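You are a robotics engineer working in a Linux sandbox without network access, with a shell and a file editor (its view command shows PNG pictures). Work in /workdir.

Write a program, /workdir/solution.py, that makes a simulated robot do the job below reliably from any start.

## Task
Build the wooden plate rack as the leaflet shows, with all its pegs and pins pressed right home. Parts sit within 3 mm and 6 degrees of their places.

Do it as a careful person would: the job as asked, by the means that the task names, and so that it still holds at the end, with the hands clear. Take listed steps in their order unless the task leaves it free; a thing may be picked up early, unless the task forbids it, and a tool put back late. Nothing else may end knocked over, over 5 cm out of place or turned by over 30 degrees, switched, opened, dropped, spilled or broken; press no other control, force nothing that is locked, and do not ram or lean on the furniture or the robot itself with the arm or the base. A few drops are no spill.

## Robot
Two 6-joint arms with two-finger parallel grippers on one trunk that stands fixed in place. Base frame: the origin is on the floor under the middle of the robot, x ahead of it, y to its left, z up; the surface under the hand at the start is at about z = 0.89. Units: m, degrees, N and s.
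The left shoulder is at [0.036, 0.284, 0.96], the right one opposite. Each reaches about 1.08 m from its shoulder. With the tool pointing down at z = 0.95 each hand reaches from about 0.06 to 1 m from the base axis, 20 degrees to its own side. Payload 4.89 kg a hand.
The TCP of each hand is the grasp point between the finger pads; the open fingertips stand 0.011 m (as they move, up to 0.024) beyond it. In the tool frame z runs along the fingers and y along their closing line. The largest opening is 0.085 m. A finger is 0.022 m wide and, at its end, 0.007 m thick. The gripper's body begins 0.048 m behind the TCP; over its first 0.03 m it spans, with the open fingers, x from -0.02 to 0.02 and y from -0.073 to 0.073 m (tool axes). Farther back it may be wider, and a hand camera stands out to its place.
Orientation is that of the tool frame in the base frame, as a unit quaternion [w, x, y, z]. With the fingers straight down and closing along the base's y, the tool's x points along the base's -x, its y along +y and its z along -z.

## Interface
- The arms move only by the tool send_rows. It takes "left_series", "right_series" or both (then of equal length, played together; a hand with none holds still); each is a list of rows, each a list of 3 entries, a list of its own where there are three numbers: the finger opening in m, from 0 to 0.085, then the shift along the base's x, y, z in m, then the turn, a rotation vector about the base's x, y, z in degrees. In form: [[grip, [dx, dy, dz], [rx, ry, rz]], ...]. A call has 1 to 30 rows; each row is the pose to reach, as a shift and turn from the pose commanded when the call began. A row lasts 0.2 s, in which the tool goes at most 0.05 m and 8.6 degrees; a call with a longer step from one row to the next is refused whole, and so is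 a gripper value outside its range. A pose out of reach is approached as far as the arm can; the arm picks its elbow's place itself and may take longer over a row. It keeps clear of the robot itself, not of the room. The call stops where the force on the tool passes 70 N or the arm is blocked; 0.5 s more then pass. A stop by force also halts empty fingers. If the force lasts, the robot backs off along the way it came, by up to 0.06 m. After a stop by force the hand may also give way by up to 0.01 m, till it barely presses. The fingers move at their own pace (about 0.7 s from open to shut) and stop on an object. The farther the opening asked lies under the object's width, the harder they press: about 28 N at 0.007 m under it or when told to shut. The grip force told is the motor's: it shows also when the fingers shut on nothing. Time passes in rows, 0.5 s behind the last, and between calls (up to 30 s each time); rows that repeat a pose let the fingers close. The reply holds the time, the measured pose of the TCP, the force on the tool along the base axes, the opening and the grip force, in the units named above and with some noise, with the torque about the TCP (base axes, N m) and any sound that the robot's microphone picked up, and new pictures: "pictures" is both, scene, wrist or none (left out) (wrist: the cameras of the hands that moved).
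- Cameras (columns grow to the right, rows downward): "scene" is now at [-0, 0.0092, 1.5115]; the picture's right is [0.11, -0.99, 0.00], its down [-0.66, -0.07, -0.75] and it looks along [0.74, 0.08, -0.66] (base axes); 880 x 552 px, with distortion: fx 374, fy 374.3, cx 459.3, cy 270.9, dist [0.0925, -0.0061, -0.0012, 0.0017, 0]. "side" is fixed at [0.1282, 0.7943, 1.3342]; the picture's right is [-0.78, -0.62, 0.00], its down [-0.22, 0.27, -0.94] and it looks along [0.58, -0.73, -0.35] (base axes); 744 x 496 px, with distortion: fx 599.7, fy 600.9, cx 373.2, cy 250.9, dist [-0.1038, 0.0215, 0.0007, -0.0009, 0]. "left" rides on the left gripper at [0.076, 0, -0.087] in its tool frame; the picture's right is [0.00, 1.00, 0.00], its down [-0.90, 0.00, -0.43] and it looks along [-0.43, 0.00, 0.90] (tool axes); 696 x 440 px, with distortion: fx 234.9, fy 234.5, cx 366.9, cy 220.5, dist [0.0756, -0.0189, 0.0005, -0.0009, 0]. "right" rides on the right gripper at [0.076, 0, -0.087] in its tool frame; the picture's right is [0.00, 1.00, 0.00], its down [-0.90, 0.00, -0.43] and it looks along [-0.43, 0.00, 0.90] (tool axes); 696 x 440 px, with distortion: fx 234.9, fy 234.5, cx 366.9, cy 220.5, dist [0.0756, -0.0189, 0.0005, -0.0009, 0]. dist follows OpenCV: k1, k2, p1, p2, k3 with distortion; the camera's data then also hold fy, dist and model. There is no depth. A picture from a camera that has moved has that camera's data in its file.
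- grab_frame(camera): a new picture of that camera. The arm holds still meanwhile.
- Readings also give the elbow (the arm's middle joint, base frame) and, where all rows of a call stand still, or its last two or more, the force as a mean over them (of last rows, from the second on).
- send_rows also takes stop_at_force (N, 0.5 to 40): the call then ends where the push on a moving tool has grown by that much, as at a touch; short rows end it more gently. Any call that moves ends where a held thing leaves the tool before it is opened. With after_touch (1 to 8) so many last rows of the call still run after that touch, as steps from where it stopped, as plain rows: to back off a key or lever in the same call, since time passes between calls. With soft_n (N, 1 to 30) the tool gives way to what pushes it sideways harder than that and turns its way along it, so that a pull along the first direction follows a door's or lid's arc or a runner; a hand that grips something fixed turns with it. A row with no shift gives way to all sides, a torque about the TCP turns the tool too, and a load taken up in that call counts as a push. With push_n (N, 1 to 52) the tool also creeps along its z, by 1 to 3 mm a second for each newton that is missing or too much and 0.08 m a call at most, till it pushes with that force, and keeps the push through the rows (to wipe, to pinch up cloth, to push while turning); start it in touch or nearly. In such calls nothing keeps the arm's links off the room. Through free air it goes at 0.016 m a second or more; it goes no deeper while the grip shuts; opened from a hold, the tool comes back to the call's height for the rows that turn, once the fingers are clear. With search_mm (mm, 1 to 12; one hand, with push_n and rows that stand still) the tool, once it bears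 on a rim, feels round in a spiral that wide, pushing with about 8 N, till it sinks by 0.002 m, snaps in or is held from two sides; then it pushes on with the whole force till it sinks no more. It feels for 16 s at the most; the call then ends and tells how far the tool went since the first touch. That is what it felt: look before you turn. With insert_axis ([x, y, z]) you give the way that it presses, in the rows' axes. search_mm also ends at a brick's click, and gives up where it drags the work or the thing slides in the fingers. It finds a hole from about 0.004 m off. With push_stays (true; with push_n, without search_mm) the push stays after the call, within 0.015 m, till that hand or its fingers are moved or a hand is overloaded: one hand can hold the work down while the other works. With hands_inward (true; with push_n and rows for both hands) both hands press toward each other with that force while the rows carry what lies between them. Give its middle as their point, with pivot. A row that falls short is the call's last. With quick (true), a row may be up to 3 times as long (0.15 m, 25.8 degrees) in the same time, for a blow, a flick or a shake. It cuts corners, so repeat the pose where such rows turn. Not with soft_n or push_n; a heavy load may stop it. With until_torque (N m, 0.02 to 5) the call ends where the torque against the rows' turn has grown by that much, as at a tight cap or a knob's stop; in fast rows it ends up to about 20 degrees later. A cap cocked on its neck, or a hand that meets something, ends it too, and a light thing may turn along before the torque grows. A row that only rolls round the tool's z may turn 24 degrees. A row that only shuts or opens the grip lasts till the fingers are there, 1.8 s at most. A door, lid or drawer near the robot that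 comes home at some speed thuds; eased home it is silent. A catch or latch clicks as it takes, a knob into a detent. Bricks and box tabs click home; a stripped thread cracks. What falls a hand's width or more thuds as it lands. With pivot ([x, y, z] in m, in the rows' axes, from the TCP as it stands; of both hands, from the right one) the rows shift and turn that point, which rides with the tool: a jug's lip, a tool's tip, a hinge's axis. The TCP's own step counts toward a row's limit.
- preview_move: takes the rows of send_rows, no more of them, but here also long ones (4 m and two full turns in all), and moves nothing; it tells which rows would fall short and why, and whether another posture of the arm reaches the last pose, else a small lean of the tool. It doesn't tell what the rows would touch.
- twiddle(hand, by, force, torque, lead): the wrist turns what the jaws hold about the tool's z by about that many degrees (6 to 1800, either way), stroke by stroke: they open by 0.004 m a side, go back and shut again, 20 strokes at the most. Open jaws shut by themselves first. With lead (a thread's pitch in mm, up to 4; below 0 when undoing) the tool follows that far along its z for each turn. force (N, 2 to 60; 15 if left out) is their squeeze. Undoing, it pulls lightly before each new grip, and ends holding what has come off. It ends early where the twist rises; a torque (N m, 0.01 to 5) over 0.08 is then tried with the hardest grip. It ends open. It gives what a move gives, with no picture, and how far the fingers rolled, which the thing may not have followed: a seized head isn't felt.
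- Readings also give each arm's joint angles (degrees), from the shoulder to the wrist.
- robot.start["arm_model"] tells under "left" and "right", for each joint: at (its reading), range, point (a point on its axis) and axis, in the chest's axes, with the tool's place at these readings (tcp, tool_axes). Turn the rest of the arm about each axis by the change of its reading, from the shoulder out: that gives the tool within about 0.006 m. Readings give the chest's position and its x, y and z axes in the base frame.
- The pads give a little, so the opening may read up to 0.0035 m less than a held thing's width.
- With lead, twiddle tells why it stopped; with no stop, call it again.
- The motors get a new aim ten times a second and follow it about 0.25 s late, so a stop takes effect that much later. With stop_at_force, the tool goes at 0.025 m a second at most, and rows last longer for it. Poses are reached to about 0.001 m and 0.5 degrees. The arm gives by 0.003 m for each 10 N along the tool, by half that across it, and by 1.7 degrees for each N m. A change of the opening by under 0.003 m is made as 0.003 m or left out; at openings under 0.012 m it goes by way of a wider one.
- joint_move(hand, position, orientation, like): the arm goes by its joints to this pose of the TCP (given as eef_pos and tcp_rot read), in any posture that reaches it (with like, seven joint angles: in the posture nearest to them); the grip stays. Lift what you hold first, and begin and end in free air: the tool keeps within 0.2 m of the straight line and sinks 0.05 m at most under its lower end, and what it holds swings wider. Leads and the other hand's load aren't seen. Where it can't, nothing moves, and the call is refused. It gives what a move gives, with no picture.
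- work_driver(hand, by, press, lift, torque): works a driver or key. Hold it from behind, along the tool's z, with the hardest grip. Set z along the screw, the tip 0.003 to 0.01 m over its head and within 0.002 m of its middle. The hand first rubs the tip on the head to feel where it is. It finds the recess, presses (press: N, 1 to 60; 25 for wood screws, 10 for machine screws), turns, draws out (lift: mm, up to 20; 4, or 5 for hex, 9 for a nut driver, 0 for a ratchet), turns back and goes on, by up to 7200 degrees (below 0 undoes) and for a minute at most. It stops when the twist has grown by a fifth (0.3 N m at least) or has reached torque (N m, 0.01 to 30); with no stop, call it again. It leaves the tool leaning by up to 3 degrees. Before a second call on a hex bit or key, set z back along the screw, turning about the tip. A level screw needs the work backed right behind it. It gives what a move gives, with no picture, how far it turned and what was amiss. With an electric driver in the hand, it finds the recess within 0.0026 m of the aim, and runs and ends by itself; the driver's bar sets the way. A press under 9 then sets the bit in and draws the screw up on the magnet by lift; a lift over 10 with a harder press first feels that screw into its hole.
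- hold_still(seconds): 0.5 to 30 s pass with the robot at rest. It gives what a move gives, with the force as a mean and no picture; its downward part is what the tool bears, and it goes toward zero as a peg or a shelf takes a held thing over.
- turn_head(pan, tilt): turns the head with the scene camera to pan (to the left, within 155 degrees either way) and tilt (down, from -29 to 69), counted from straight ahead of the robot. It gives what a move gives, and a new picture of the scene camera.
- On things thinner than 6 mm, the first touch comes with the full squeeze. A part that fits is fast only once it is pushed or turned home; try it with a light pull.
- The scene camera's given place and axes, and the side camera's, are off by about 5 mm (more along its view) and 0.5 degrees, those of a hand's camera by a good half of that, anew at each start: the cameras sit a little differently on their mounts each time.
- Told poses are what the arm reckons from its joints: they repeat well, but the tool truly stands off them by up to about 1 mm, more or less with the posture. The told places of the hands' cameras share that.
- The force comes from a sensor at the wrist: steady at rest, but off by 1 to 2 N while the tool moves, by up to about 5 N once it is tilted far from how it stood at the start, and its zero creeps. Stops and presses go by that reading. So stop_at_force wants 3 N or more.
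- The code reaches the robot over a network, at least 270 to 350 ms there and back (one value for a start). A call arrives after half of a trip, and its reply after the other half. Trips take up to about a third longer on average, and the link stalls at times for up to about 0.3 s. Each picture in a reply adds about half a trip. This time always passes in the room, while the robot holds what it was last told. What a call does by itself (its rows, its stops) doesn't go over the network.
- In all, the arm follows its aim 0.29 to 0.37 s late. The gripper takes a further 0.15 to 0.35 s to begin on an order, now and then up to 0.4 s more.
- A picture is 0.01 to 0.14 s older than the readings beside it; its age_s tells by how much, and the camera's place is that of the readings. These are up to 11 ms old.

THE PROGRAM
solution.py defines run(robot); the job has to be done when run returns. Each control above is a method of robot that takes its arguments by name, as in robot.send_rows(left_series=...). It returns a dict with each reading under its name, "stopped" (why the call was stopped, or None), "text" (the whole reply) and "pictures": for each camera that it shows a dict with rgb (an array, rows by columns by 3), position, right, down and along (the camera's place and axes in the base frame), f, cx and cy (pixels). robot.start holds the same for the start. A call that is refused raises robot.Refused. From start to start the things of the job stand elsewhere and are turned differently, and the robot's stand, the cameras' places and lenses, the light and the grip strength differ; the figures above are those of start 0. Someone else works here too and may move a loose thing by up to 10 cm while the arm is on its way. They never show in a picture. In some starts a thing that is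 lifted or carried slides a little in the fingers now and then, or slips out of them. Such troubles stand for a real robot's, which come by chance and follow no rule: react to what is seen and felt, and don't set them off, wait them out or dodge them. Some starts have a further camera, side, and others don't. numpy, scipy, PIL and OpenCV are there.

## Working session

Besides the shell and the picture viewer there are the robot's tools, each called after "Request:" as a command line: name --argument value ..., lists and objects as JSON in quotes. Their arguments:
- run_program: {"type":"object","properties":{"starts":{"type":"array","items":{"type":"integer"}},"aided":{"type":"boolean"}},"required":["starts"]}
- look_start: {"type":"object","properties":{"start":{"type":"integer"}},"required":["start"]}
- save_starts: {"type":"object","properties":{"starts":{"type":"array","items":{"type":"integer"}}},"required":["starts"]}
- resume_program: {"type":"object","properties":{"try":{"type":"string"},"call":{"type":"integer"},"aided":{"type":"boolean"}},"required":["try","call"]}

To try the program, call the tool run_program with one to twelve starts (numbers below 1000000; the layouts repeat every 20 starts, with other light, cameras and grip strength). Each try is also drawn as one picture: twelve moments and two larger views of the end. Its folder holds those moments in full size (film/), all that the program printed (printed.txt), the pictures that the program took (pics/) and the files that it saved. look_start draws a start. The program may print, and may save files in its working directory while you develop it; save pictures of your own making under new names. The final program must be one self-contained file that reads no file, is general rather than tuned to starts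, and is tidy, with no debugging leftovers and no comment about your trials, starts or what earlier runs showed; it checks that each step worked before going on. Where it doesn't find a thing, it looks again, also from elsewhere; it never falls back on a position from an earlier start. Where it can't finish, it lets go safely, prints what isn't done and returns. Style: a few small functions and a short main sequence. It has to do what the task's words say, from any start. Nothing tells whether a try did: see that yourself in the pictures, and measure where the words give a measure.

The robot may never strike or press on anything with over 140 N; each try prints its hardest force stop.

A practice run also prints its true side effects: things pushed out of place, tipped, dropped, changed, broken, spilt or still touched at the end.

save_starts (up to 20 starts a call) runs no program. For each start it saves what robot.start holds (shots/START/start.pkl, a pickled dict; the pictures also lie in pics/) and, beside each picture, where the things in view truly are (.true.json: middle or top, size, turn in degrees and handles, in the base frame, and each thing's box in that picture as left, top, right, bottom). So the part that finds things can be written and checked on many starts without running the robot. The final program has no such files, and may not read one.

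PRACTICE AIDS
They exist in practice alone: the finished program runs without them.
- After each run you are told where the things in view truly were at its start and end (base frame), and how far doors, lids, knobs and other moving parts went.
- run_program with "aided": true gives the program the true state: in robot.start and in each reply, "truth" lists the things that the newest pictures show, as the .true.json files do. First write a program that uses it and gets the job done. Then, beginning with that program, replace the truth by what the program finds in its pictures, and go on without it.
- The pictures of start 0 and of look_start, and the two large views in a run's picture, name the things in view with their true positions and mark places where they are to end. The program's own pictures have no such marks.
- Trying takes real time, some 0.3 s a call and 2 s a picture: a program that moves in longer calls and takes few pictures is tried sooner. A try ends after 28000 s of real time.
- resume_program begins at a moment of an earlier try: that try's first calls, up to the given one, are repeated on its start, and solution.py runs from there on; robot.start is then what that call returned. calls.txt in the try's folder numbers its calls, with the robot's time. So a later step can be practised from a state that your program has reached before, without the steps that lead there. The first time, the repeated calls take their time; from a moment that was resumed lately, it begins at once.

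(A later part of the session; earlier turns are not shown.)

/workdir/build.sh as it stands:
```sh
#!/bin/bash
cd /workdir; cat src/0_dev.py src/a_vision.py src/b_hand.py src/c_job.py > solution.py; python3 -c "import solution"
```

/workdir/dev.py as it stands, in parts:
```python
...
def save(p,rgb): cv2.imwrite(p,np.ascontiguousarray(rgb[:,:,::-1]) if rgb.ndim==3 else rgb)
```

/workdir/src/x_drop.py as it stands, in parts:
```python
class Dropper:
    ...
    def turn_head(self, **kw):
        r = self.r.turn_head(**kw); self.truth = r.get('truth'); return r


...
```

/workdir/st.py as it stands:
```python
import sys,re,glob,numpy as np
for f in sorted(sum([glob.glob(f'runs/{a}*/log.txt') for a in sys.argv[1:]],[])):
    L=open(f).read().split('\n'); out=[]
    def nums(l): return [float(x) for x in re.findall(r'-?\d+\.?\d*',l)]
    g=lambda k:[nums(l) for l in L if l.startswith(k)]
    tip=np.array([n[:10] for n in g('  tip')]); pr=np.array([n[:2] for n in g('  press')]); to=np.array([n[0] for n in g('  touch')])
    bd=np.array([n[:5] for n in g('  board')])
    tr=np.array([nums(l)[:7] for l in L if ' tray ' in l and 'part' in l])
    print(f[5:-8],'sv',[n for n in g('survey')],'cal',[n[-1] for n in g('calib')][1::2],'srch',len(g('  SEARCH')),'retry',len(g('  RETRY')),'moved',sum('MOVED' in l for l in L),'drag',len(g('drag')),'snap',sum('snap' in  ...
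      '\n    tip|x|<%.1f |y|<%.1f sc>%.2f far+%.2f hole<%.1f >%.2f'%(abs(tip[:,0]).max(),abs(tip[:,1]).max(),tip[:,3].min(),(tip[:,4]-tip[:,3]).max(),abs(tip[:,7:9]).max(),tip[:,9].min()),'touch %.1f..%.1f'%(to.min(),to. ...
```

```bash
cd /workdir; python3 st.py 019; grep -n -v -E "^  (tip|board|touch|in |pushed|press|hover)" runs/019_start64/log.txt | cut -c1-220
```

```text
019_start60 sv [[0.46, 0.36, 0.4]] cal [0.18] srch 4 retry 0 moved 0 drag 1 snap 12 thud 0 
    tip|x|<1.8 |y|<0.6 sc>0.18 far+0.00 hole<1.4 >0.45 touch -0.4..0.4 proud -0.9..0.3 board>0.17 0.28 tray>0.36 part>0.31
019_start61 sv [[0.53, 0.38, 0.44]] cal [0.18] srch 3 retry 0 moved 0 drag 0 snap 12 thud 0 
    tip|x|<1.1 |y|<1.0 sc>0.16 far+0.00 hole<0.9 >0.35 touch -0.2..0.3 proud -0.9..0.2 board>0.16 0.26 tray>0.34 part>0.30
019_start62 sv [[0.55, 0.37, 0.39]] cal [0.12] srch 5 retry 1 moved 3 drag 2 snap 12 thud 0 
    tip|x|<1.7 |y|<1.2 sc>0.18 far+0.00 hole<1.1 >0.34 touch -0.3..0.1 proud -0.1..1.7 board>0.11 0.29 tray>0.32 part>0.36
019_start63 sv [[0.52, 0.39, 0.44]] cal [0.14] srch 2 retry 0 moved 2 drag 2 snap 12 thud 0 
    tip|x|<2.4 |y|<1.0 sc>0.18 far+0.00 hole<0.9 >0.33 touch -0.2..0.3 proud -0.7..1.3 board>0.13 0.31 tray>0.36 part>0.39
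019_start64 sv [[0.62, 0.37, 0.49]] cal [0.17] srch 2 retry 9 moved 0 drag 0 snap 12 thud 0 
    tip|x|<1.5 |y|<0.7 sc>0.24 far+0.00 hole<0.9 >0.36 touch -34.5..4.8 proud -0.4..1.0 board>0.17 0.28 tray>0.37 part>0.18
019_start65 sv [[0.42, 0.31, 0.36]] cal [0.18] srch 2 retry 0 moved 0 drag 0 snap 12 thud 0 
    tip|x|<1.5 |y|<1.8 sc>0.17 far+0.00 hole<0.6 >0.37 touch -0.4..0.2 proud -0.3..1.3 board>0.17 0.27 tray>0.37 part>0.34
1:survey [0.62 0.37 0.49]
2:calib [15, 14, 16, 15] [-1.1, 0.6, -1.6] [-0.22 -0.22 -0.  ] [539.7, 96.3] -13.52 [0.06 0.14]
3:calib [16, 14, 16, 15] [0.7, 0.1, 0.4] [ 0.02 -0.24 -0.02] [540.8, 96.8] -13.71 [0.08 0.17]
4:long peg tray [-2.4, 9.6] 0.5 0.41 part [0, 0] 0.51 slack [0.4, 0.5, 0.0]
5:long peg tray [0.5, 0.0] -0.1 0.38 part [0, 0] 0.50 slack [0.9, 0.2, 0.0]
12:   note left  ['heard: snap'] [409.3, 81.3, 999.9] 0.012 102.9
15:long peg tray [-0.6, -0.1] -0.1 0.37 part [0, 0] 0.47 slack [0.3, -0.0, 0.0]
22:  SEARCH 12.2 xy [0.5, -0.5] [-0.8, 0.7, 1.7]
23:   note left  ['heard: snap'] [431.0, 168.6, 999.8] 0.012 161.1
26:long peg tray [0.2, 0.2] -0.1 0.38 part [0, 0] 0.50 slack [1.5, 0.2, 0.0]
33:   note left  ['heard: snap'] [447.0, 73.1, 1000.6] 0.012 216.5
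36:long peg tray [0.2, 0.2] 0.0 0.50 part [0, 0] 0.46 slack [0.6, -0.1, 0.0]
43:  SEARCH 12.4 xy [0.8, 0.2] [0.3, 0.0, 1.5]
44:   note left  ['heard: snap'] [468.6, 160.7, 999.8] 0.012 275.3
47:long peg tray [0.1, 0.2] 0.1 0.53 part [0, 0] 0.43 slack [0.4, 0.2, 0.0]
54:   note left  ['heard: snap'] [483.5, 64.6, 1000.4] 0.012 331.1
57:long peg tray [-0.0, 0.0] 0.1 0.53 part [0, 0] 0.48 slack [0.2, 0.3, 0.0]
64:   note left  ['heard: snap'] [504.3, 152.0, 1000.0] 0.012 387.0
67:short peg tray [-3.9, 6.1] 0.3 0.41 part [0, 0] 0.49 slack [0.4, -0.8, 0.0]
74:   note right  ['heard: snap'] [518.3, 55.6, 955.1] 0.012 442.9
77:short peg tray [0.2, -0.2] 0.0 0.42 part [0, 0] 0.51 slack [0.3, -0.7, 0.0]
84:   note right  ['heard: snap'] [539.1, 143.3, 954.6] 0.012 500.7
87:short peg tray [-0.1, -0.1] 0.1 0.40 part [0, 0] 0.54 slack [-1.2, -1.0, 0.0]
94:   note right  ['heard: snap'] [555.6, 46.7, 955.8] 0.012 558.8
97:short peg tray [0.5, 0.1] -0.1 0.51 part [0, 0] 0.51 slack [-0.5, -1.1, 0.0]
104:   note right  ['heard: snap'] [576.9, 133.9, 955.6] 0.012 616.9
107:hoop tray [-0.1, -0.2] -0.2 0.58 part [0, 0] 0.42 slack [0.3, -0.4, 0.0]
116:hoop tray [0.0, -0.2] 0.0 0.53 part [0, 0] 0.45 slack [-0.5, -1.5, 0.0]
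125:spoon pot tray [-0.4, 1.5] 0.1 0.42 part [0, 0] 0.53 slack [-0.5, -1.0, 0.0]
129:  RETRY
132:  RETRY
135:  RETRY
138:  RETRY
141:  RETRY
144:  RETRY
147:  RETRY
150:  RETRY
151:   note right stopped in row 5 (right hand): the held thing left the tool; the commanded pose is now the measured one [] [662.6, 32.8, 1106.7] 0.0244 855.0
153:  RETRY
154:spoon pot tray [-22.1, 3.0] -0.1 0.43 part [0, 0] 0.18 slack [-0.5, -0.9, 0.0]
155:spoon pot tray [-22.9, 2.2] 0.0 0.43 part [0, 0] 0.19 slack [-0.5, -0.7, 0.0]
156:  seek True [645.7, -103.8, 923.0] [ 0.41 -0.9   0.11] 0.28
157:  seek True [645.6, -103.7, 922.9] [ 0.42 -0.9   0.11] 0.28
158:  grip left 0.5 [629.9, -67.9, 935.7] yaw -65 tilt 7 gap 10.7 cost 0.10
159:  took 0.6 0.0557 [-0.7, 0.6, 0.2]
160:  pass [-37.8, -0.5, 7.1] 0.0545 [-0.9, 0.5, -1.6] 0.0557
168:green-tipped pin tray [-0.0, 0.0] 0.1 0.59 part [0, 0] 0.43 slack [-0.5, -0.9, 0.0]
175:   note right  ['heard: snap'] [628.5, 22.7, 986.9] 0.0177 1057.5
178:green-tipped pin tray [-0.3, 0.0] -0.1 0.59 part [0, 0] 0.46 slack [-0.7, -1.1, 0.0]
185:   note right  ['heard: snap'] [677.9, 11.4, 987.2] 0.0177 1115.1
```

View /workdir/runs/019_start64/film.png

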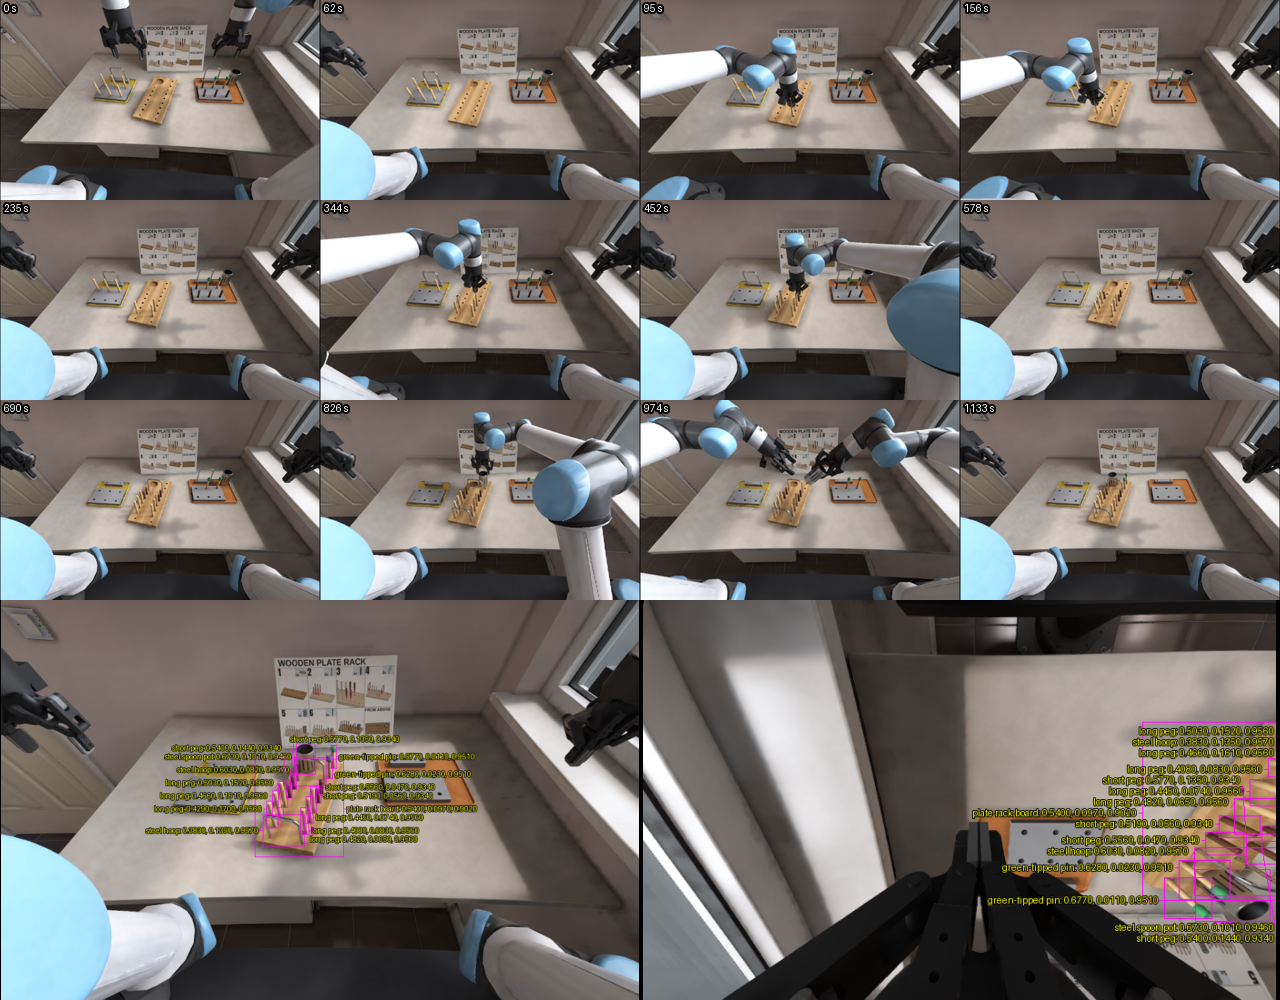

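```bash
cd /workdir; sed -n 125,168p runs/019_start64/log.txt | cut -c1-220; ls runs/019_start64/pics | sed -n 60,140p | tr '\n' ' '; grep -n RETRY -B12 -A12 runs/019_start62/log.txt | cut -c1-200
```

```text
spoon pot tray [-0.4, 1.5] 0.1 0.42 part [0, 0] 0.53 slack [-0.5, -1.0, 0.0]
  hover [1.4, 0.1] 0.48 spoon pot
  board [-0.5, -0.3] -0.01 0.18 0.32 
  touch True -34.5 [0.8, -0.4, 1.1]
  RETRY
  board [-0.2, 0.3] 0.18 0.18 0.32 
  touch True -34.4 [-0.6, -0.7, 0.7]
  RETRY
  board [0.0, 0.2] -0.2 0.18 0.32 
  touch True -34.4 [-0.7, -1.3, 0.8]
  RETRY
  board [0.1, -0.2] 0.11 0.18 0.31 
  touch True -34.5 [0.3, 0.1, 1.0]
  RETRY
  board [-0.1, 0.1] -0.01 0.18 0.32 
  touch True -34.3 [-0.2, 0.4, 1.0]
  RETRY
  board [0.1, 0.1] -0.22 0.18 0.33 
  touch True -34.2 [0.1, -0.1, 0.7]
  RETRY
  board [0.3, -0.3] 0.29 0.18 0.33 
  touch True -34.4 [-0.1, -0.2, 1.3]
  RETRY
  board [-0.4, 0.3] -0.3 0.18 0.32 
  touch True -34.2 [-0.2, -0.6, 0.0]
  RETRY
   note right stopped in row 5 (right hand): the held thing left the tool; the commanded pose is now the measured one [] [662.6, 32.8, 1106.7] 0.0244 855.0
  board [0.5, -0.5] 0.14 0.22 0.44 
  RETRY
spoon pot tray [-22.1, 3.0] -0.1 0.43 part [0, 0] 0.18 slack [-0.5, -0.9, 0.0]
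spoon pot tray [-22.9, 2.2] 0.0 0.43 part [0, 0] 0.19 slack [-0.5, -0.7, 0.0]
  seek True [645.7, -103.8, 923.0] [ 0.41 -0.9   0.11] 0.28
  seek True [645.6, -103.7, 922.9] [ 0.42 -0.9   0.11] 0.28
  grip left 0.5 [629.9, -67.9, 935.7] yaw -65 tilt 7 gap 10.7 cost 0.10
  took 0.6 0.0557 [-0.7, 0.6, 0.2]
  pass [-37.8, -0.5, 7.1] 0.0545 [-0.9, 0.5, -1.6] 0.0557
  board [-0.4, 0.4] -0.12 0.17 0.31 
  tip [0.1, -0.6, 75.0] 0.26 0.26 far [0.0, 0.0] hole [0.3, 0.2] 0.54
  touch True -0.4 [0.0, 0.1, 0.4]
  tip [-0.4, -0.5, 75.4] 0.26 0.26 far [0.0, 0.0] hole [-0.4, 0.1] 0.52
  in 16.4 xy [0.6, 0.4] [-0.8, -0.8, 0.6] True
  pushed 16.4 [-0.8, -0.8, 0.6]
  press 1.0 1.0 [-1.3, 0.0, 1.0]
green-tipped pin tray [-0.0, 0.0] 0.1 0.59 part [0, 0] 0.43 slack [-0.5, -0.9, 0.0]
118_left.png 123_left.json 123_left.png 126_left.json 126_left.png 143_scene.json 143_scene.png 145_left.json 145_left.png 147_left.json 147_left.png 153_left.json 153_left.png 157_left.json 157_left.png 161_left.json 161_left.png 179_scene.json 179_scene.png 181_left.json 181_left.png 183_left.json 183_left.png 189_left.json 189_left.png 193_left.json 193_left.png 196_left.json 196_left.png 213_scene.json 213_scene.png 215_left.json 215_left.png 217_left.json 217_left.png 222_left.json 222_left.png 227_left.json 227_left.png 230_left.json 230_left.png 246_scene.json 246_scene.png 248_right.json 248_right.png 250_right.json 250_right.png 255_right.json 255_right.png 260_right.json 260_right.png 263_right.json 263_right.png 279_scene.json 279_scene.png 281_right.json 281_right.png 283_right.json 283_right.png 288_right.json 288_right.png 292_right.json 292_right.png 296_right.json 296_right.png 312_scene.json 312_scene.png 314_right.json 314_right.png 316_right.json 316_right.png 321_right.json 321_right.png 325_right.json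 325_right.png 329_right.json 329_right.png 344_scene.json 344_scene.png 346_right.json 346_right.png 137-spoon pot tray [1.1, 3.4] 0.1 0.46 part [0, 0] 0.54 slack [-1.9, -0.4, 0.0]
138-  hover [-0.9, -0.4] 0.48 spoon pot
139-  board [-0.7, 2.2] 0.92 0.11 0.30 
140-  tip [-0.3, -0.3, 75.3] 0.18 0.18 far [0.0, 0.0] hole [-0.7, -0.1] 0.49
141-  touch True 0.0 [0.0, -0.2, 1.2]
142-  tip [-0.2, 0.2, 75.3] 0.18 0.18 far [0.0, 0.0] hole [0.1, 0.0] 0.48
143-  in 15.7 xy [0.1, -0.2] [0.0, -0.4, 1.7] True
144-  pushed 15.7 [0.0, -0.4, 1.7]
145-  press 1.7 1.7 [-1.1, 0.0, 1.6]
146-green-tipped pin tray [0.2, -0.1] -0.2 0.57 part [0, 0] 0.43 slack [-1.6, 0.1, 0.0]
147-  hover [-0.0, -0.1] 0.48 green-tipped pin
148-  board [-0.3, -2.7] -0.94 0.20 0.36 MOVED
149:  RETRY
150-  board [-0.1, -0.2] -0.15 0.20 0.35 
151-  tip [-0.6, -0.0, 87.7] 0.24 0.24 far [0.0, 0.0] hole [-0.7, -0.3] 0.34
152-  touch True -0.1 [0.1, -0.4, 1.5]
153-  tip [-0.4, -0.1, 87.8] 0.25 0.25 far [0.0, 0.0] hole [1.1, 0.0] 0.35
154-  in 1.7 xy [0.7, 0.2] [1.0, -0.1, 1.0] True
155-  SEARCH 12.2 xy [1.3, 0.6] [-0.6, -0.7, 2.2]
156-   note right  ['heard: snap'] [471.5, 12.6, 986.3] 0.0176 970.0
157-  pushed 16.5 [-0.8, -0.8, 13.6]
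158-  press 1.3 0.9 [-0.7, -0.4, 31.1]
159-green-tipped pin tray [-0.2, 0.1] 0.1 0.57 part [0, 0] 0.44 slack [-2.1, 0.1, 0.0]
160-  hover [0.2, -0.2] 0.49 green-tipped pin
161-  board [0.0, 0.6] 0.0 0.19 0.29 
```

```bash
cd /workdir; ls runs/019_start64/pics | grep png | awk -F_ '$1>=400' | sort -n | tr '\n' ' '; sed -n 405,450p runs/019_start64/calls.txt | cut -c1-200
```

```text
406_scene.png 408_right.png 410_right.png 415_right.png 419_right.png 422_right.png 436_scene.png 438_right.png 440_right.png 445_right.png 453_right.png 462_right.png 470_right.png 478_right.png 486_right.png 495_right.png 503_right.png 512_right.png 514_right.png 516_right.png 518_scene.png 520_right.png 522_right.png 524_right.png 526_right.png 528_right.png 530_right.png 553_right.png 557_right.png 560_right.png 573_scene.png 575_right.png 577_right.png 582_right.png 586_right.png 589_right.png 605_scene.png 607_right.png 609_right.png 614_right.png 618_right.png 621_right.png 405 766.9 s send_rows
406 768.2 s send_rows
407 769.5 s send_rows
408 771.4 s send_rows
409 772.7 s send_rows
410 774.6 s send_rows
411 774.9 s grab_frame
412 777.0 s send_rows
413 778.5 s send_rows
414 779.9 s send_rows
415 781.1 s send_rows
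416 782.9 s send_rows
417 784.2 s send_rows
418 786.1 s send_rows
419 786.4 s grab_frame
420 788.5 s send_rows
421 790.0 s send_rows
422 791.3 s send_rows
423 792.7 s send_rows
424 794.5 s send_rows
425 795.9 s send_rows
426 797.7 s send_rows
427 798.0 s grab_frame
428 800.1 s send_rows
429 801.6 s send_rows
430 802.9 s send_rows
431 804.2 s send_rows
432 806.0 s send_rows
433 807.4 s send_rows
434 809.2 s send_rows
435 809.5 s grab_frame
436 811.6 s send_rows
437 813.1 s send_rows
438 814.4 s send_rows
439 815.7 s send_rows
440 817.6 s send_rows
441 818.9 s send_rows
442 820.8 s send_rows
443 821.0 s grab_frame
444 823.1 s send_rows
445 824.6 s send_rows
446 825.9 s send_rows
447 827.2 s send_rows
448 829.1 s send_rows
449 830.4 s send_rows
450 832.3 s send_rows
```

```bash
cd /workdir; python3 -c "
from PIL import Image
fs=['440_right','445_right','453_right','503_right','512_right','518_scene']
W=Image.new('RGB',(696*2,440*3))
for i,f in enumerate(fs):
    W.paste(Image.open(f'runs/019_start64/pics/{f}.png').resize((696,440)),(696*(i%2),440*(i//2)))
W.save('t.png')"; sed -n 395,412p runs/019_start64/calls.txt
```

```text
395 748.5 s send_rows
396 748.8 s grab_frame
397 750.9 s send_rows
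398 751.2 s grab_frame
399 754.7 s send_rows
400 757.2 s send_rows
401 758.9 s send_rows
402 763.0 s send_rows
403 763.3 s grab_frame
404 765.4 s send_rows
405 766.9 s send_rows
406 768.2 s send_rows
407 769.5 s send_rows
408 771.4 s send_rows
409 772.7 s send_rows
410 774.6 s send_rows
411 774.9 s grab_frame
412 777.0 s send_rows
```

View /workdir/t.png

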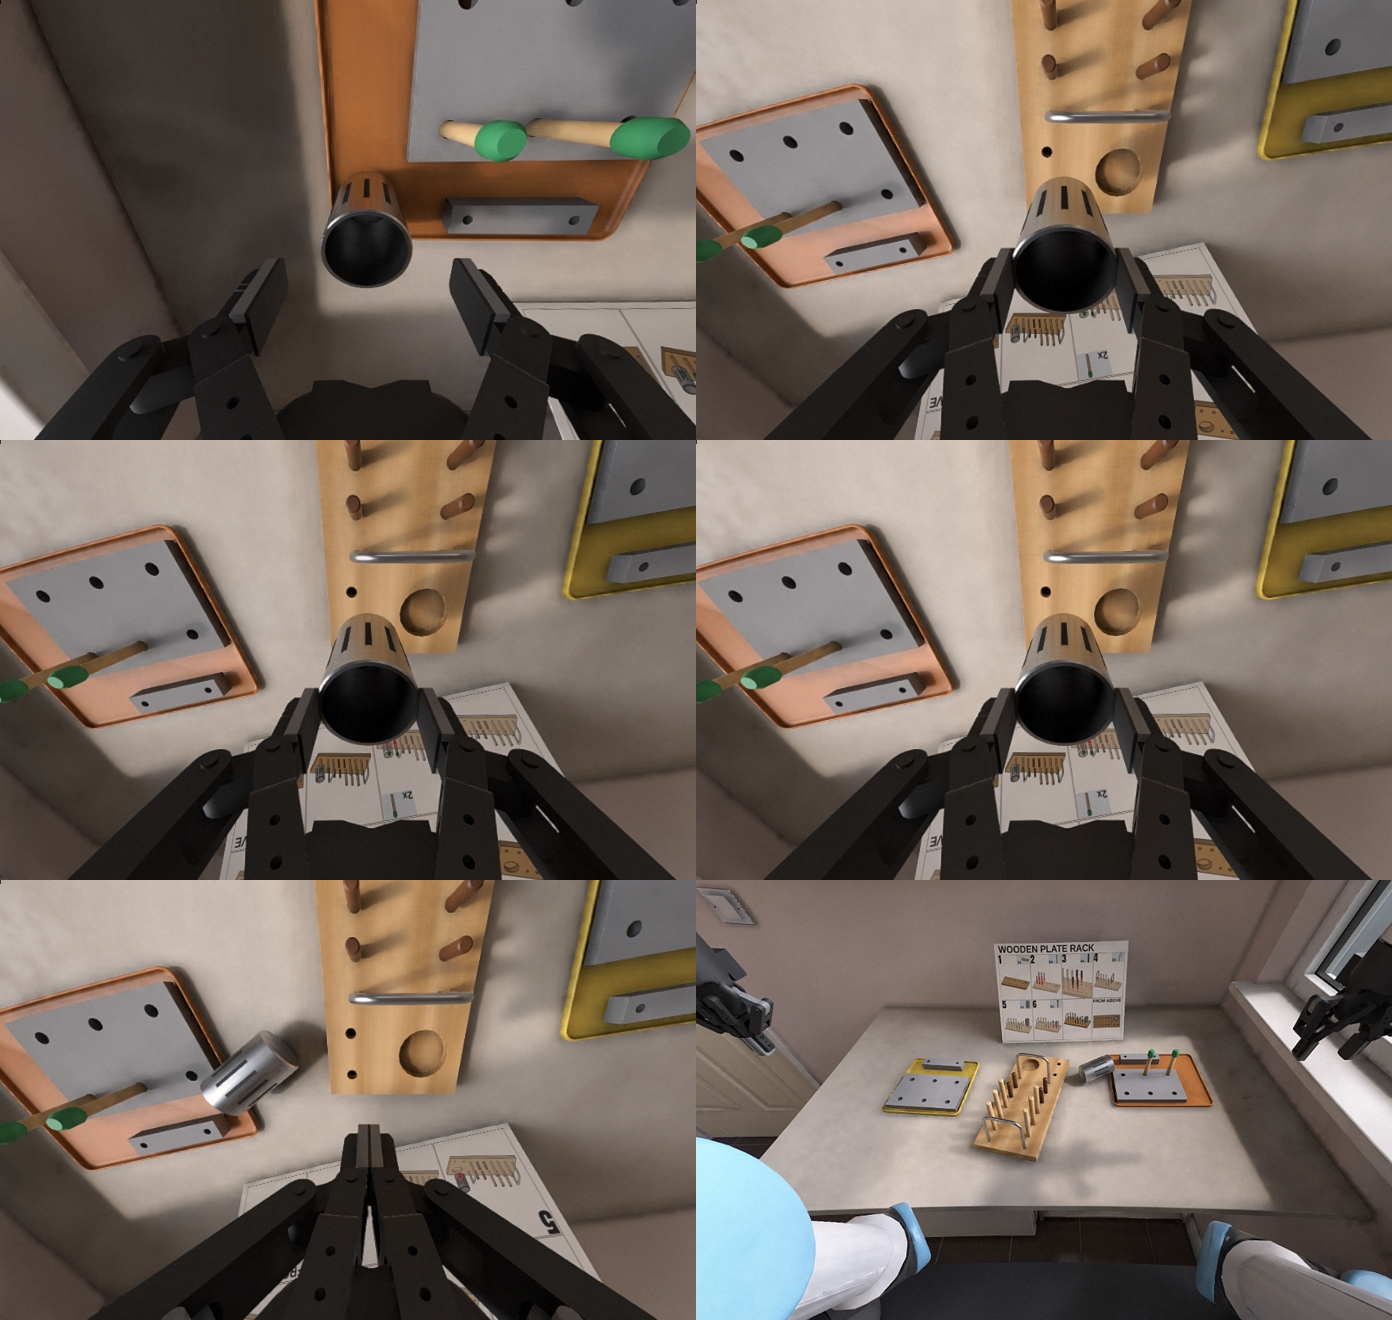

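```bash
cd /workdir; grep -n "note" runs/018_start12/log.txt | grep -v snap | cut -c1-420; grep -n "note" runs/018_start15/log.txt | grep -v snap | cut -c1-520;  grep -n "note" runs/018_start8/log.txt | grep -v snap | cut -c1-520; cat rv.py; cat dr.py; cat tum2.py; ls runs/018_start12/film
```

```text
27:   note left  ['heard: thud'] [453.3, 63.4, 1132.6] 0.0422 194.7
67:   note left  ['heard: thud'] [494.9, 111.8, 1134.0] 0.0422 403.2
138:   note right  ['heard: thud'] [528.7, 59.8, 1087.4] 0.0422 1146.0
182:   note right  ['heard: thud'] [567.3, 108.8, 1087.6] 0.0422 1433.5
205:   note left  ['heard: thud'] [621.0, 81.2, 1141.8] 0.038 1603.0
236:   note right  ['heard: thud'] [672.2, 47.6, 1105.6] 0.0851 1829.0
268:   note left stopped in row 4 (left hand): the arm was blocked; the commanded pose is now the measured one ['the left upper arm leant on something, up to 38 N'] [392.0, 508.2, 1191.0] 0.0851 2160.3
280:   note right stopped in row 7 (left hand): the arm was blocked (upper arm on something outside); the commanded pose is now the measured one ['the left upper arm leant on something, up to 178 N'] [678.7, 16.9, 1194.7] 0.0 2216.0
8:   note left  ['heard: thud'] [584.0, 248.9, 1132.9] 0.0423 85.0
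42:   note left  ['heard: thud'] [582.0, 210.1, 1133.6] 0.0423 287.4
105:   note right  ['heard: thud'] [628.0, 134.4, 1087.3] 0.0423 668.6
137:   note right  ['heard: thud'] [626.1, 95.6, 1088.7] 0.0423 875.0
169:   note right  ['heard: thud'] [600.9, 41.6, 1142.2] 0.038 1103.8
183:   note right  ['heard: thud'] [565.3, -10.3, 1107.3] 0.0853 1262.1
307:   note right stopped in row 4 (left hand): the force on the tool passed its limit at 80 N (the readings are from after the stop) (hand on the other arm); the commanded pose  [] [592.0, -193.8, 1083.4] 0.06 2343.3
319:   note right  ['heard: thud'] [565.4, -11.1, 1119.5] 0.0476 2464.3
339:   note left stopped in row 2 (left hand): the held thing left the tool; the commanded pose is now the measured one [] [518.3, 381.2, 929.6] 0.0 2697.8
20:   note left  ['heard: thud, thud'] [455.3, -77.6, 1132.2] 0.0429 167.1
64:   note left  ['heard: thud'] [539.5, -42.8, 1133.1] 0.0429 457.7
97:   note right  ['heard: thud'] [561.7, -10.7, 1088.0] 0.0429 701.7
120:   note right  ['heard: thud'] [523.5, 15.7, 1087.4] 0.0429 855.2
257:   note right stopped in row 7 (right hand): the arm was blocked; the commanded pose is now the measured one ['the right wrist leant on something, up to 24 N'] [759.3, -251.7, 1199.5] 0.0853 2315.5
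262:   note right  ['heard: thud'] [645.7, 107.0, 1106.3] 0.0853 2339.5
288:   note right  ['heard: thud'] [646.0, 107.8, 1120.1] 0.0481 2535.6
import pickle,glob,numpy as np,cv2
from dev import load,save
import solution as S
def recs(run):
    R=pickle.load(open(f'runs/{run}/rec.pkl','rb'))
    fs=sorted((f for f in glob.glob(f'runs/{run}/pics/*.png') if ('left' in f or 'right' in f) and '/000_' not in f), key=lambda f:int(f.split('/')[-1].split('_')[0]))
    out=[];j=0
    for r in R:
        while True:
            import json
            c=json.load(open(fs[j][:-4]+'.json'))
            j+=1
            if np.allclose(c['position'],r['position'],atol=2e-4): break
        r['file']=fs[j-1]; out.append(r)
    return out
def view(r,mount=None):
    return S.View(load(r['file'][:-4]), r['mount'] if mount is None else mount,[h@r['axes'].T+r['at'] for h in S.gripper_hulls(r['opening'])])
def draw(v,items,scale=2,rot=True,crop=None):
    im=cv2.resize(v.picture['rgb'],None,fx=scale,fy=scale,interpolation=cv2.INTER_CUBIC)
    for shape,pose,col in items:
        p,w=v.outline(shape,np.array(pose,float)); u,vv=v.pixels(p)
        for a,b in zip(u,vv): cv2.circle(im,(int((a+.5)*scale),int((b+.5)*scale)),1,col,-1)
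    if rot: im=np.ascontiguousarray(im[::-1,::-1])
    if crop: im=im[crop[0]:crop[1],crop[2]:crop[3]]
    return im
import pickle,glob
def drops(pat='016'):
    out=[]
    for f in sorted(glob.glob(f'runs/{pat}*/drops.pkl')):
        for d in pickle.load(open(f,'rb')): d['run']=f[5:-10]; out.append(d)
    return out
import numpy as np,cv2,sys,time,pickle
import solution as S
from solution import *
from dr import drops
K={k.name:k for k in (LONG_PEG,SHORT_PEG,HOOP,POT,PIN)}
def hv(d): return [View(p,m,h) for p,m,h in d['views']]
def scene(d):
    sc=View(d['scene'])
    seen,_=refine([sc],board_shape(leaflet()),d['board'],0.02,0.03,0.004)
    sc.eye[:2]+=(d['board']-seen)[:2]; sc.keep_changes(d['before'])
    return sc
def one(d):
    cv2.setNumThreads(1)
    t=time.time(); kind=K[d['name']]; sh=whole_shape(kind)
    taken=np.array([t['centre'] for t in d['all'] if t is not d['truth'] and 'board' not in t['name']])
    sc=scene(d); m=busy_places(sc)
    m1,R1,s1=locate([sc],None,sh,m,taken)
    t1=time.time()-t
    if not d['views']: return (m1,R1,s1,m1,R1,0,t1,0)
    V=hv(d)
    m2,R2,s2=locate(V,sc,sh,m,taken)
    m2,R2,s2=locate(V,sc,sh,RANDOM.normal(m2,0.008,(GUESSES,3)),taken)
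    return (m1,R1,s1,m2,R2,s2,t1,time.time()-t-t1)
if __name__=='__main__':
    from multiprocessing import Pool
    D=drops(); I=[i for i,d in enumerate(D) if len(sys.argv)<2 or sys.argv[1] in d['name']]
    with Pool() as p: O=p.map(one,[D[i] for i in I],1)
    old=pickle.load(open('tum.pkl','rb'))
    for i,(m1,R1,s1,m2,R2,s2,t1,t2) in zip(I,O):
        d=D[i]; c=np.array(d['truth']['centre']) if d['truth'] else np.zeros(3)
        tilt=np.degrees(np.arccos(R2[2,2])); flip=R2[:,2]@old[i][4][:,2]<0 and 'peg' not in d['name']
        if np.linalg.norm(m2-c)>0.003 or np.linalg.norm(m1-c)>0.07 or s2<0.27 or flip or len(sys.argv)>1: print(i,d['run'][9:],d['name'][:6],'e1 %.0f s1 %.2f | e2 %.1f s2 %.2f tilt %.0f/%s'%(np.linalg.norm(m1-c)*1e3,s1,np.linalg.norm(m2-c)*1e3,s2,tilt,d['truth'] and d['truth']['tilt']),'%.0f %.0f'%(t1,t2), 'FLIP'*bool(flip))
    pickle.dump(dict(zip(I,O)),open('tum2.pkl','wb'))
00_0s.png
01_106s.png
02_199s.png
03_416s.png
04_656s.png
05_864s.png
06_1161s.png
07_1416s.png
08_1616s.png
09_1843s.png
10_2030s.png
11_2216s.png
```

```bash
cd /workdir; sed -n 258,282p runs/018_start12/log.txt | cut -c1-200; sed -n 296,310p runs/018_start15/log.txt | cut -c1-200; sed -n 245,260p runs/018_start8/log.txt | cut -c1-200; python3 -c "
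from PIL import Image
fs=['018_start12/film/11_2216s','018_start12/film/10_2030s']
W=Image.new('RGB',(880*2,552))
for i,f in enumerate(fs):
    W.paste(Image.open(f'runs/{f}.png').resize((880,552)),(880*i,0))
W.save('t.png')"; ls runs/018_start12
```

```text
  TRUE [579.0, -306.0, 946.0] 11
  seek True [535.9, -206.0, 899.2] [-1.   -0.06 -0.05] 0.03
  seek True [533.2, -199.8, 905.0] [0.98 0.08 0.15] 0.03
  seek False [595.2, -299.4, 941.9] [-0.08  0.97  0.22] 0.18
  seek False [611.2, -283.4, 932.0] [ 0.04 -1.   -0.09] 0.17
  grip left 0.5 [604.7, -243.6, 955.9] yaw -88 tilt 14 gap 15.6 cost 0.27
  took 0.5 0.0 [0.0, 0.6, -0.7]
green-tipped pin tray [0.1, -0.2] -0.1 0.55 part [0, 0] 0.08 slack [-1.7, -1.2, 0.0]
green-tipped pin tray [0.1, 0.0] 0.1 0.56 part [0, 0] 0.08 slack [-1.5, -1.0, 0.0]
  TRUE [579.0, -306.0, 946.0] 11
   note left stopped in row 4 (left hand): the arm was blocked; the commanded pose is now the measured one ['the left upper arm leant on something, up to 38 N'] [392.0, 508.2, 1191.0] 0.0851 2160.3
TROUBLE 13 the left arm was stopped: stopped in row 4 (left hand): the arm was blocked; the commanded pose is now the measured one
green-tipped pin tray [-0.7, -0.1] -0.1 0.56 part [0, 0] 0.42 slack [-1.5, -0.9, 0.0]
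  hover [-0.3, 0.1] 0.48 green-tipped pin
  board [1.5, 0.2] -0.18 0.20 0.30 
  tip [-0.4, 0.1, 88.3] 0.30 0.30 far [0.0, 0.0] hole [0.4, 0.4] 0.76
  touch True -0.1 [0.7, 0.6, 0.1]
  tip [0.2, -0.0, 88.4] 0.33 0.33 far [0.0, 0.0] hole [-0.0, -0.1] 0.77
  in 11.6 xy [0.2, -0.3] [2.0, 1.0, -1.7] True
   note right  ['the left upper arm leant on something, up to 23 N', 'heard: snap'] [690.4, 26.7, 988.6] 0.0175 2200.3
  pushed 14.8 [-0.3, -0.3, 9.8]
  press 1.5 0.2 [0.2, -0.6, 30.7]
   note right stopped in row 7 (left hand): the arm was blocked (upper arm on something outside); the commanded pose is now the measured one ['the left upper arm leant on something, up to 178 N'] [678
  seek True [541.6, -153.0, 914.3] [0.01 0.99 0.14] 0.42
  grip left 1.2 [547.9, -114.4, 940.2] yaw 91 tilt 18 gap 2.1 cost 1.07
  took 7.3 0.0 [-0.2, -0.2, 1.1]
green-tipped pin tray [0.0, 0.5] 0.1 0.43 part [0, 0] -0.08 slack [-1.7, -0.4, 0.0]
green-tipped pin tray [-0.3, -0.3] -0.1 0.43 part [0, 0] -0.08 slack [-1.7, -0.0, 0.0]
  TRUE [439.0, 483.0, 898.0] 88
  seek True [539.1, -148.6, 933.2] [-0.04 -1.    0.01] 0.38
  seek True [538.2, -148.9, 935.0] [ 0.05  1.   -0.03] 0.38
  grip left 1.2 [549.6, -106.9, 952.5] yaw 87 tilt 26 gap 10.0 cost 1.20
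  took 151.4 0.0336 [-1.2, 2.2, 0.5]
green-tipped pin tray [0.2, -0.2] 0.0 0.42 part [0, 0] -0.13 slack [-2.0, -0.6, 0.0]
   note right stopped in row 4 (left hand): the force on the tool passed its limit at 80 N (the readings are from after the stop) (hand on the other arm); the commanded pose  [] [592.0, -193.8, 1083.4
TROUBLE 13 the right arm was stopped: stopped in row 4 (left hand): the force on the tool passed its limit at 80 N (the readings are from after the stop) (hand on the other arm); the commanded pose is
green-tipped pin tray [-0.3, 0.0] 0.1 0.52 part [0, 0] 0.07 slack [-2.0, -0.1, 0.0]
green-tipped pin tray [0.4, 0.3] 0.1 0.52 part [0, 0] 0.09 slack [-1.7, -0.2, 0.0]
  TRUE [629.0, -35.0, 914.0] 109
  seek True [677.9, -389.5, 949.3] [ 0.1  -0.01  1.  ] 0.10
  seek True [693.9, -376.9, 967.4] [-0.01  0.2   0.98] 0.08
  seek False [702.1, -308.2, 928.9] [ 0.   -1.    0.01] 0.26
  seek False [701.1, -308.6, 929.2] [ 0.01 -1.   -0.02] 0.26
  grip right 0.5 [684.7, -290.6, 976.7] yaw -89 tilt 46 gap 6.3 cost 1.12
  took 0.4 0.0 [2.0, -0.5, 0.1]
hoop tray [-0.2, -0.1] 0.0 0.48 part [0, 0] 0.07 slack [0.6, 1.3, 0.0]
hoop tray [0.2, 0.1] 0.0 0.49 part [0, 0] 0.10 slack [0.5, 1.4, 0.0]
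  TRUE [629.0, -35.0, 914.0] 109
  seek True [845.2, -236.0, 926.3] [ 0.02 -1.    0.01] 0.12
  seek True [832.0, -223.4, 932.0] [ 0.03 -1.   -0.03] 0.17
   note right stopped in row 7 (right hand): the arm was blocked; the commanded pose is now the measured one ['the right wrist leant on something, up to 24 N'] [759.3, -251.7, 1199.5] 0.0853 2315.5
TROUBLE 11 the right arm was stopped: stopped in row 7 (right hand): the arm was blocked; the commanded pose is now the measured one
spoon pot tray [-0.8, 0.7] 0.1 0.44 part [0, 0] 0.53 slack [0.8, 0.5, 0.0]
  hover [-0.4, 0.2] 0.44 spoon pot
calls.txt
film
film.png
log.txt
pics
printed.txt
rec.pkl
solution.py
```

View /workdir/t.png

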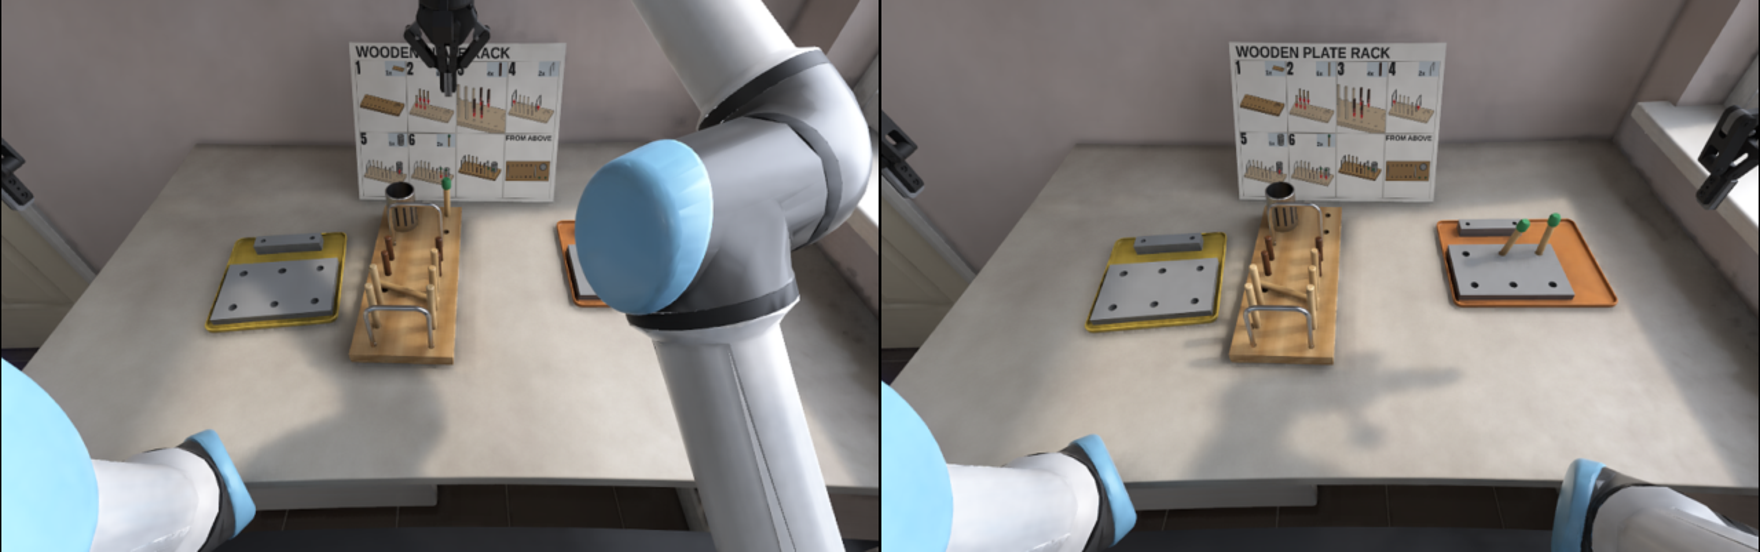

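```bash
cd /workdir; awk '$2>2085 && $2<2175' runs/018_start12/calls.txt | tr '\n' ';'; cat > solution.py <<'EOF'
import numpy as np
from PIL import Image
def run(robot):
    s = robot.start
    print(s['text'])
    for pan, tilt in ((60, 60), (100, 60), (130, 40)):
        r = robot.turn_head(pan=pan, tilt=tilt)
        Image.fromarray(r['pictures']['scene']['rgb']).save(f'h{pan}.png')
    print(r['text'])
    for i in range(3):
        r = robot.hold_still(seconds=10); print(r['text'])
EOF
```

```text
856 2090.8 s send_rows;857 2091.1 s grab_frame;858 2097.0 s send_rows;859 2097.4 s grab_frame;860 2101.3 s send_rows;861 2101.6 s grab_frame;862 2107.1 s send_rows;863 2107.4 s preview_move;864 2107.8 s preview_move;865 2108.1 s preview_move;866 2108.4 s preview_move;867 2108.7 s preview_move;868 2109.0 s preview_move;869 2109.3 s preview_move;870 2109.6 s preview_move;871 2109.9 s preview_move;872 2110.2 s preview_move;873 2110.5 s preview_move;874 2110.8 s preview_move;875 2111.1 s preview_move;876 2111.4 s preview_move;877 2111.7 s preview_move;878 2112.0 s preview_move;879 2112.3 s preview_move;880 2112.6 s preview_move;881 2112.9 s preview_move;882 2119.1 s send_rows;883 2124.2 s send_rows;884 2128.7 s send_rows;885 2130.1 s send_rows;886 2132.0 s send_rows;887 2133.4 s send_rows;888 2135.1 s send_rows;889 2139.0 s send_rows;890 2145.2 s send_rows;891 2148.8 s send_rows;892 2149.1 s grab_frame;893 2151.3 s send_rows;894 2151.6 s grab_frame;895 2155.3 s send_rows;896 2156.6 s turn_head;897 2160.3 s send_rows;898 2161.6 s turn_head;899 2164.7 s send_rows;900 2165.0 s grab_frame;901 2167.1 s send_rows;902 2167.4 s grab_frame;903 2170.8 s send_rows;904 2172.5 s send_rows;905 2174.3 s send_rows;
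```

Request:
resume_program --try "018_start12" --call 897 --aided true

```text
start 12: the program ran to its end; ended at 2200 s after 6 calls; force stops 0; side effects: none; picture: runs/020_start12/film.png
truly, at the start (base frame, m): plate rack board middle [0.541, 0.085, 0.902], turned -2.0 degrees; steel hoop middle [0.621, 0.329, 0.952], turned 5.0 degrees; steel hoop middle [0.66, -0.295, 0.951], turned 0.0 degrees; steel spoon pot middle [0.648, -0.43, 0.941], turned -90.0 degrees; long peg middle [0.464, 0.381, 0.951], turned -85.0 degrees; long peg middle [0.47, 0.316, 0.951], turned -85.0 degrees; long peg middle [0.476, 0.25, 0.951], turned -85.0 degrees; long peg middle [0.54, 0.388, 0.951], turned -85.0 degrees; long peg middle [0.546, 0.323, 0.951], turned -85.0 degrees; long peg middle [0.552, 0.257, 0.951], turned -85.0 degrees; short peg middle [0.508, -0.234, 0.929], turned -90.0 degrees; short peg middle [0.508, -0.3, 0.929], turned -90.0 degrees; short peg middle [0.508, -0.366, 0.929], turned -90.0 degrees; short peg middle [0.585, -0.234, 0.929], turned -90.0 degrees; green-tipped pin middle [0.585, -0.3, 0.946], turned -90.0 degrees; green-tipped pin middle [0.585, -0.366, 0.946], turned -90.0 degrees
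truly, at the end (base frame, m): plate rack board middle [0.541, 0.085, 0.902], turned -2.0 degrees; steel hoop middle [0.607, 0.082, 0.957], turned -2.0 degrees; steel hoop middle [0.379, 0.092, 0.957], turned -2.0 degrees; steel spoon pot middle [0.67, 0.113, 0.946], turned -14.0 degrees; long peg middle [0.414, 0.045, 0.956], turned -92.0 degrees; long peg middle [0.418, 0.135, 0.956], turned -92.0 degrees; long peg middle [0.452, 0.044, 0.956], turned -93.0 degrees; long peg middle [0.456, 0.134, 0.956], turned -92.0 degrees; long peg middle [0.49, 0.042, 0.956], turned -93.0 degrees; long peg middle [0.484, 0.092, 0.921], turned -22.0 degrees; short peg middle [0.528, 0.04, 0.934], turned 49.0 degrees; short peg middle [0.532, 0.13, 0.934], turned -92.0 degrees; short peg middle [0.566, 0.039, 0.934], turned -92.0 degrees; short peg middle [0.57, 0.129, 0.934], turned 103.0 degrees; green-tipped pin middle [0.579, -0.306, 0.946], turned -92.0 degrees; green-tipped pin middle [0.585, -0.366, 0.946], turned -90.0 degrees
: [0.002, -0.003, 1.0, 0.001]
right_ft_force: [0.5, 0.2, -0.5]
right_mean force: [0.9, 0.17, -0.75]
right_ft_torque: [-0.01, 0.09, 0.01]
right_gripper_width: 0.0604
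right_finger_force: 0.0
right_joint angles: [-24.5, -26.2, 0.0, 101.4, 75.3, 89.9, -24.9]
right_elbow: [-0.1081, -0.336, 1.3411]
the left upper arm leant on something, up to 25 N
chest position: [-0.0002, -0.0002, 0.9599]
chest axes: [[1.0, 0.0, 0.0004], [0.0, 1.0, 0.0002], [-0.0004, -0.0002, 1.0]]
head pan, tilt: [129.9, 40.1]
hardest press of base, trunk or arm so far: 31 N
stops so far: 1
time_s: 2188.8
left_eef_pos: [0.3916, 0.5091, 1.1911]
left_tcp_rot: [0.002, 0.044, 0.999, -0.004]
left_ft_force: [-0.6, 0.2, -0.4]
left_mean force: [-0.59, 0.14, -0.2]
left_ft_torque: [0.0, -0.13, -0.04]
left_gripper_width: 0.0851
left_finger_force: 0.0
left_joint angles: [-38.4, -23.1, 0.0, 101.0, 77.7, 89.5, -43.4]
left_elbow: [-0.0669, 0.311, 1.3511]
right_eef_pos: [0.3811, -0.4187, 1.1998]
right_tcp_rot: [0.002, -0.003, 1.0, 0.001]
right_ft_force: [0.7, 0.0, -0.8]
right_mean force: [0.93, 0.13, -0.72]
right_ft_torque: [0.02, 0.1, 0.01]
right_gripper_width: 0.0604
right_finger_force: 0.1
right_joint angles: [-24.5, -26.2, 0.0, 101.4, 75.3, 89.9, -24.9]
right_elbow: [-0.1081, -0.336, 1.3411]
the left upper arm leant on something, up to 24 N
chest position: [-0.0002, -0.0002, 0.9599]
chest axes: [[1.0, 0.0, 0.0004], [0.0, 1.0, 0.0002], [-0.0004, -0.0002, 1.0]]
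head pan, tilt: [129.9, 40.1]
hardest press of base, trunk or arm so far: 31 N
stops so far: 1
time_s: 2199.6
left_eef_pos: [0.3917, 0.5091, 1.1911]
left_tcp_rot: [0.002, 0.044, 0.999, -0.004]
left_ft_force: [-0.5, 0.0, -0.2]
left_mean force: [-0.56, 0.15, -0.16]
left_ft_torque: [0.03, -0.13, -0.03]
left_gripper_width: 0.0851
left_finger_force: 0.1
left_joint angles: [-38.4, -23.1, 0.0, 101.0, 77.7, 89.5, -43.4]
left_elbow: [-0.0669, 0.311, 1.3511]
right_eef_pos: [0.3811, -0.4186, 1.1998]
right_tcp_rot: [0.002, -0.003, 1.0, 0.001]
right_ft_force: [0.8, 0.0, -0.7]
right_mean force: [0.91, 0.1, -0.75]
right_ft_torque: [0.02, 0.12, 0.01]
right_gripper_width: 0.0604
right_finger_force: 0.1
right_joint angles: [-24.5, -26.2, 0.0, 101.4, 75.3, 89.9, -24.9]
right_elbow: [-0.1081, -0.336, 1.3411]
the left upper arm leant on something, up to 24 N
chest position: [-0.0002, -0.0002, 0.9599]
chest axes: [[1.0, 0.0, 0.0004], [0.0, 1.0, 0.0002], [-0.0004, -0.0002, 1.0]]
head pan, tilt: [129.9, 40.1]
hardest press of base, trunk or arm so far: 31 N
stops so far: 1
```

```bash
cd /workdir; head -20 runs/020_start12/printed.txt | cut -c1-250; python3 -c "
from PIL import Image
fs=['h60','h100','h130']
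W=Image.new('RGB',(880*2,552*2))
for i,f in enumerate(fs):
    W.paste(Image.open(f'runs/020_start12/{f}.png'),(880*(i%2),552*(i//2)))
W.save('t.png')"; ./build.sh
```

```text
time_s: 2160.3
left_eef_pos: [0.3916, 0.5091, 1.191]
left_tcp_rot: [0.002, 0.045, 0.999, -0.004]
left_ft_force: [-0.5, 0.3, -0.1]
left_ft_torque: [-0.02, -0.13, -0.03]
left_gripper_width: 0.0851
left_finger_force: 0.0
left_joint angles: [-38.4, -23.1, 0.0, 101.0, 77.7, 89.5, -43.5]
left_elbow: [-0.0669, 0.311, 1.3511]
right_eef_pos: [0.3811, -0.4187, 1.1998]
right_tcp_rot: [0.002, -0.003, 1.0, 0.001]
right_ft_force: [0.8, 0.2, -0.4]
right_ft_torque: [0.0, 0.13, 0.01]
right_gripper_width: 0.0604
right_finger_force: 0.2
right_joint angles: [-24.5, -26.2, 0.0, 101.4, 75.3, 89.9, -24.9]
right_elbow: [-0.1081, -0.336, 1.3411]
left joints allow a turn about the tool's z of: [130.0, -210.0]
the left upper arm leant on something, up to 38 N
chest position: [-0.0002, -0.0002, 0.9599]
```

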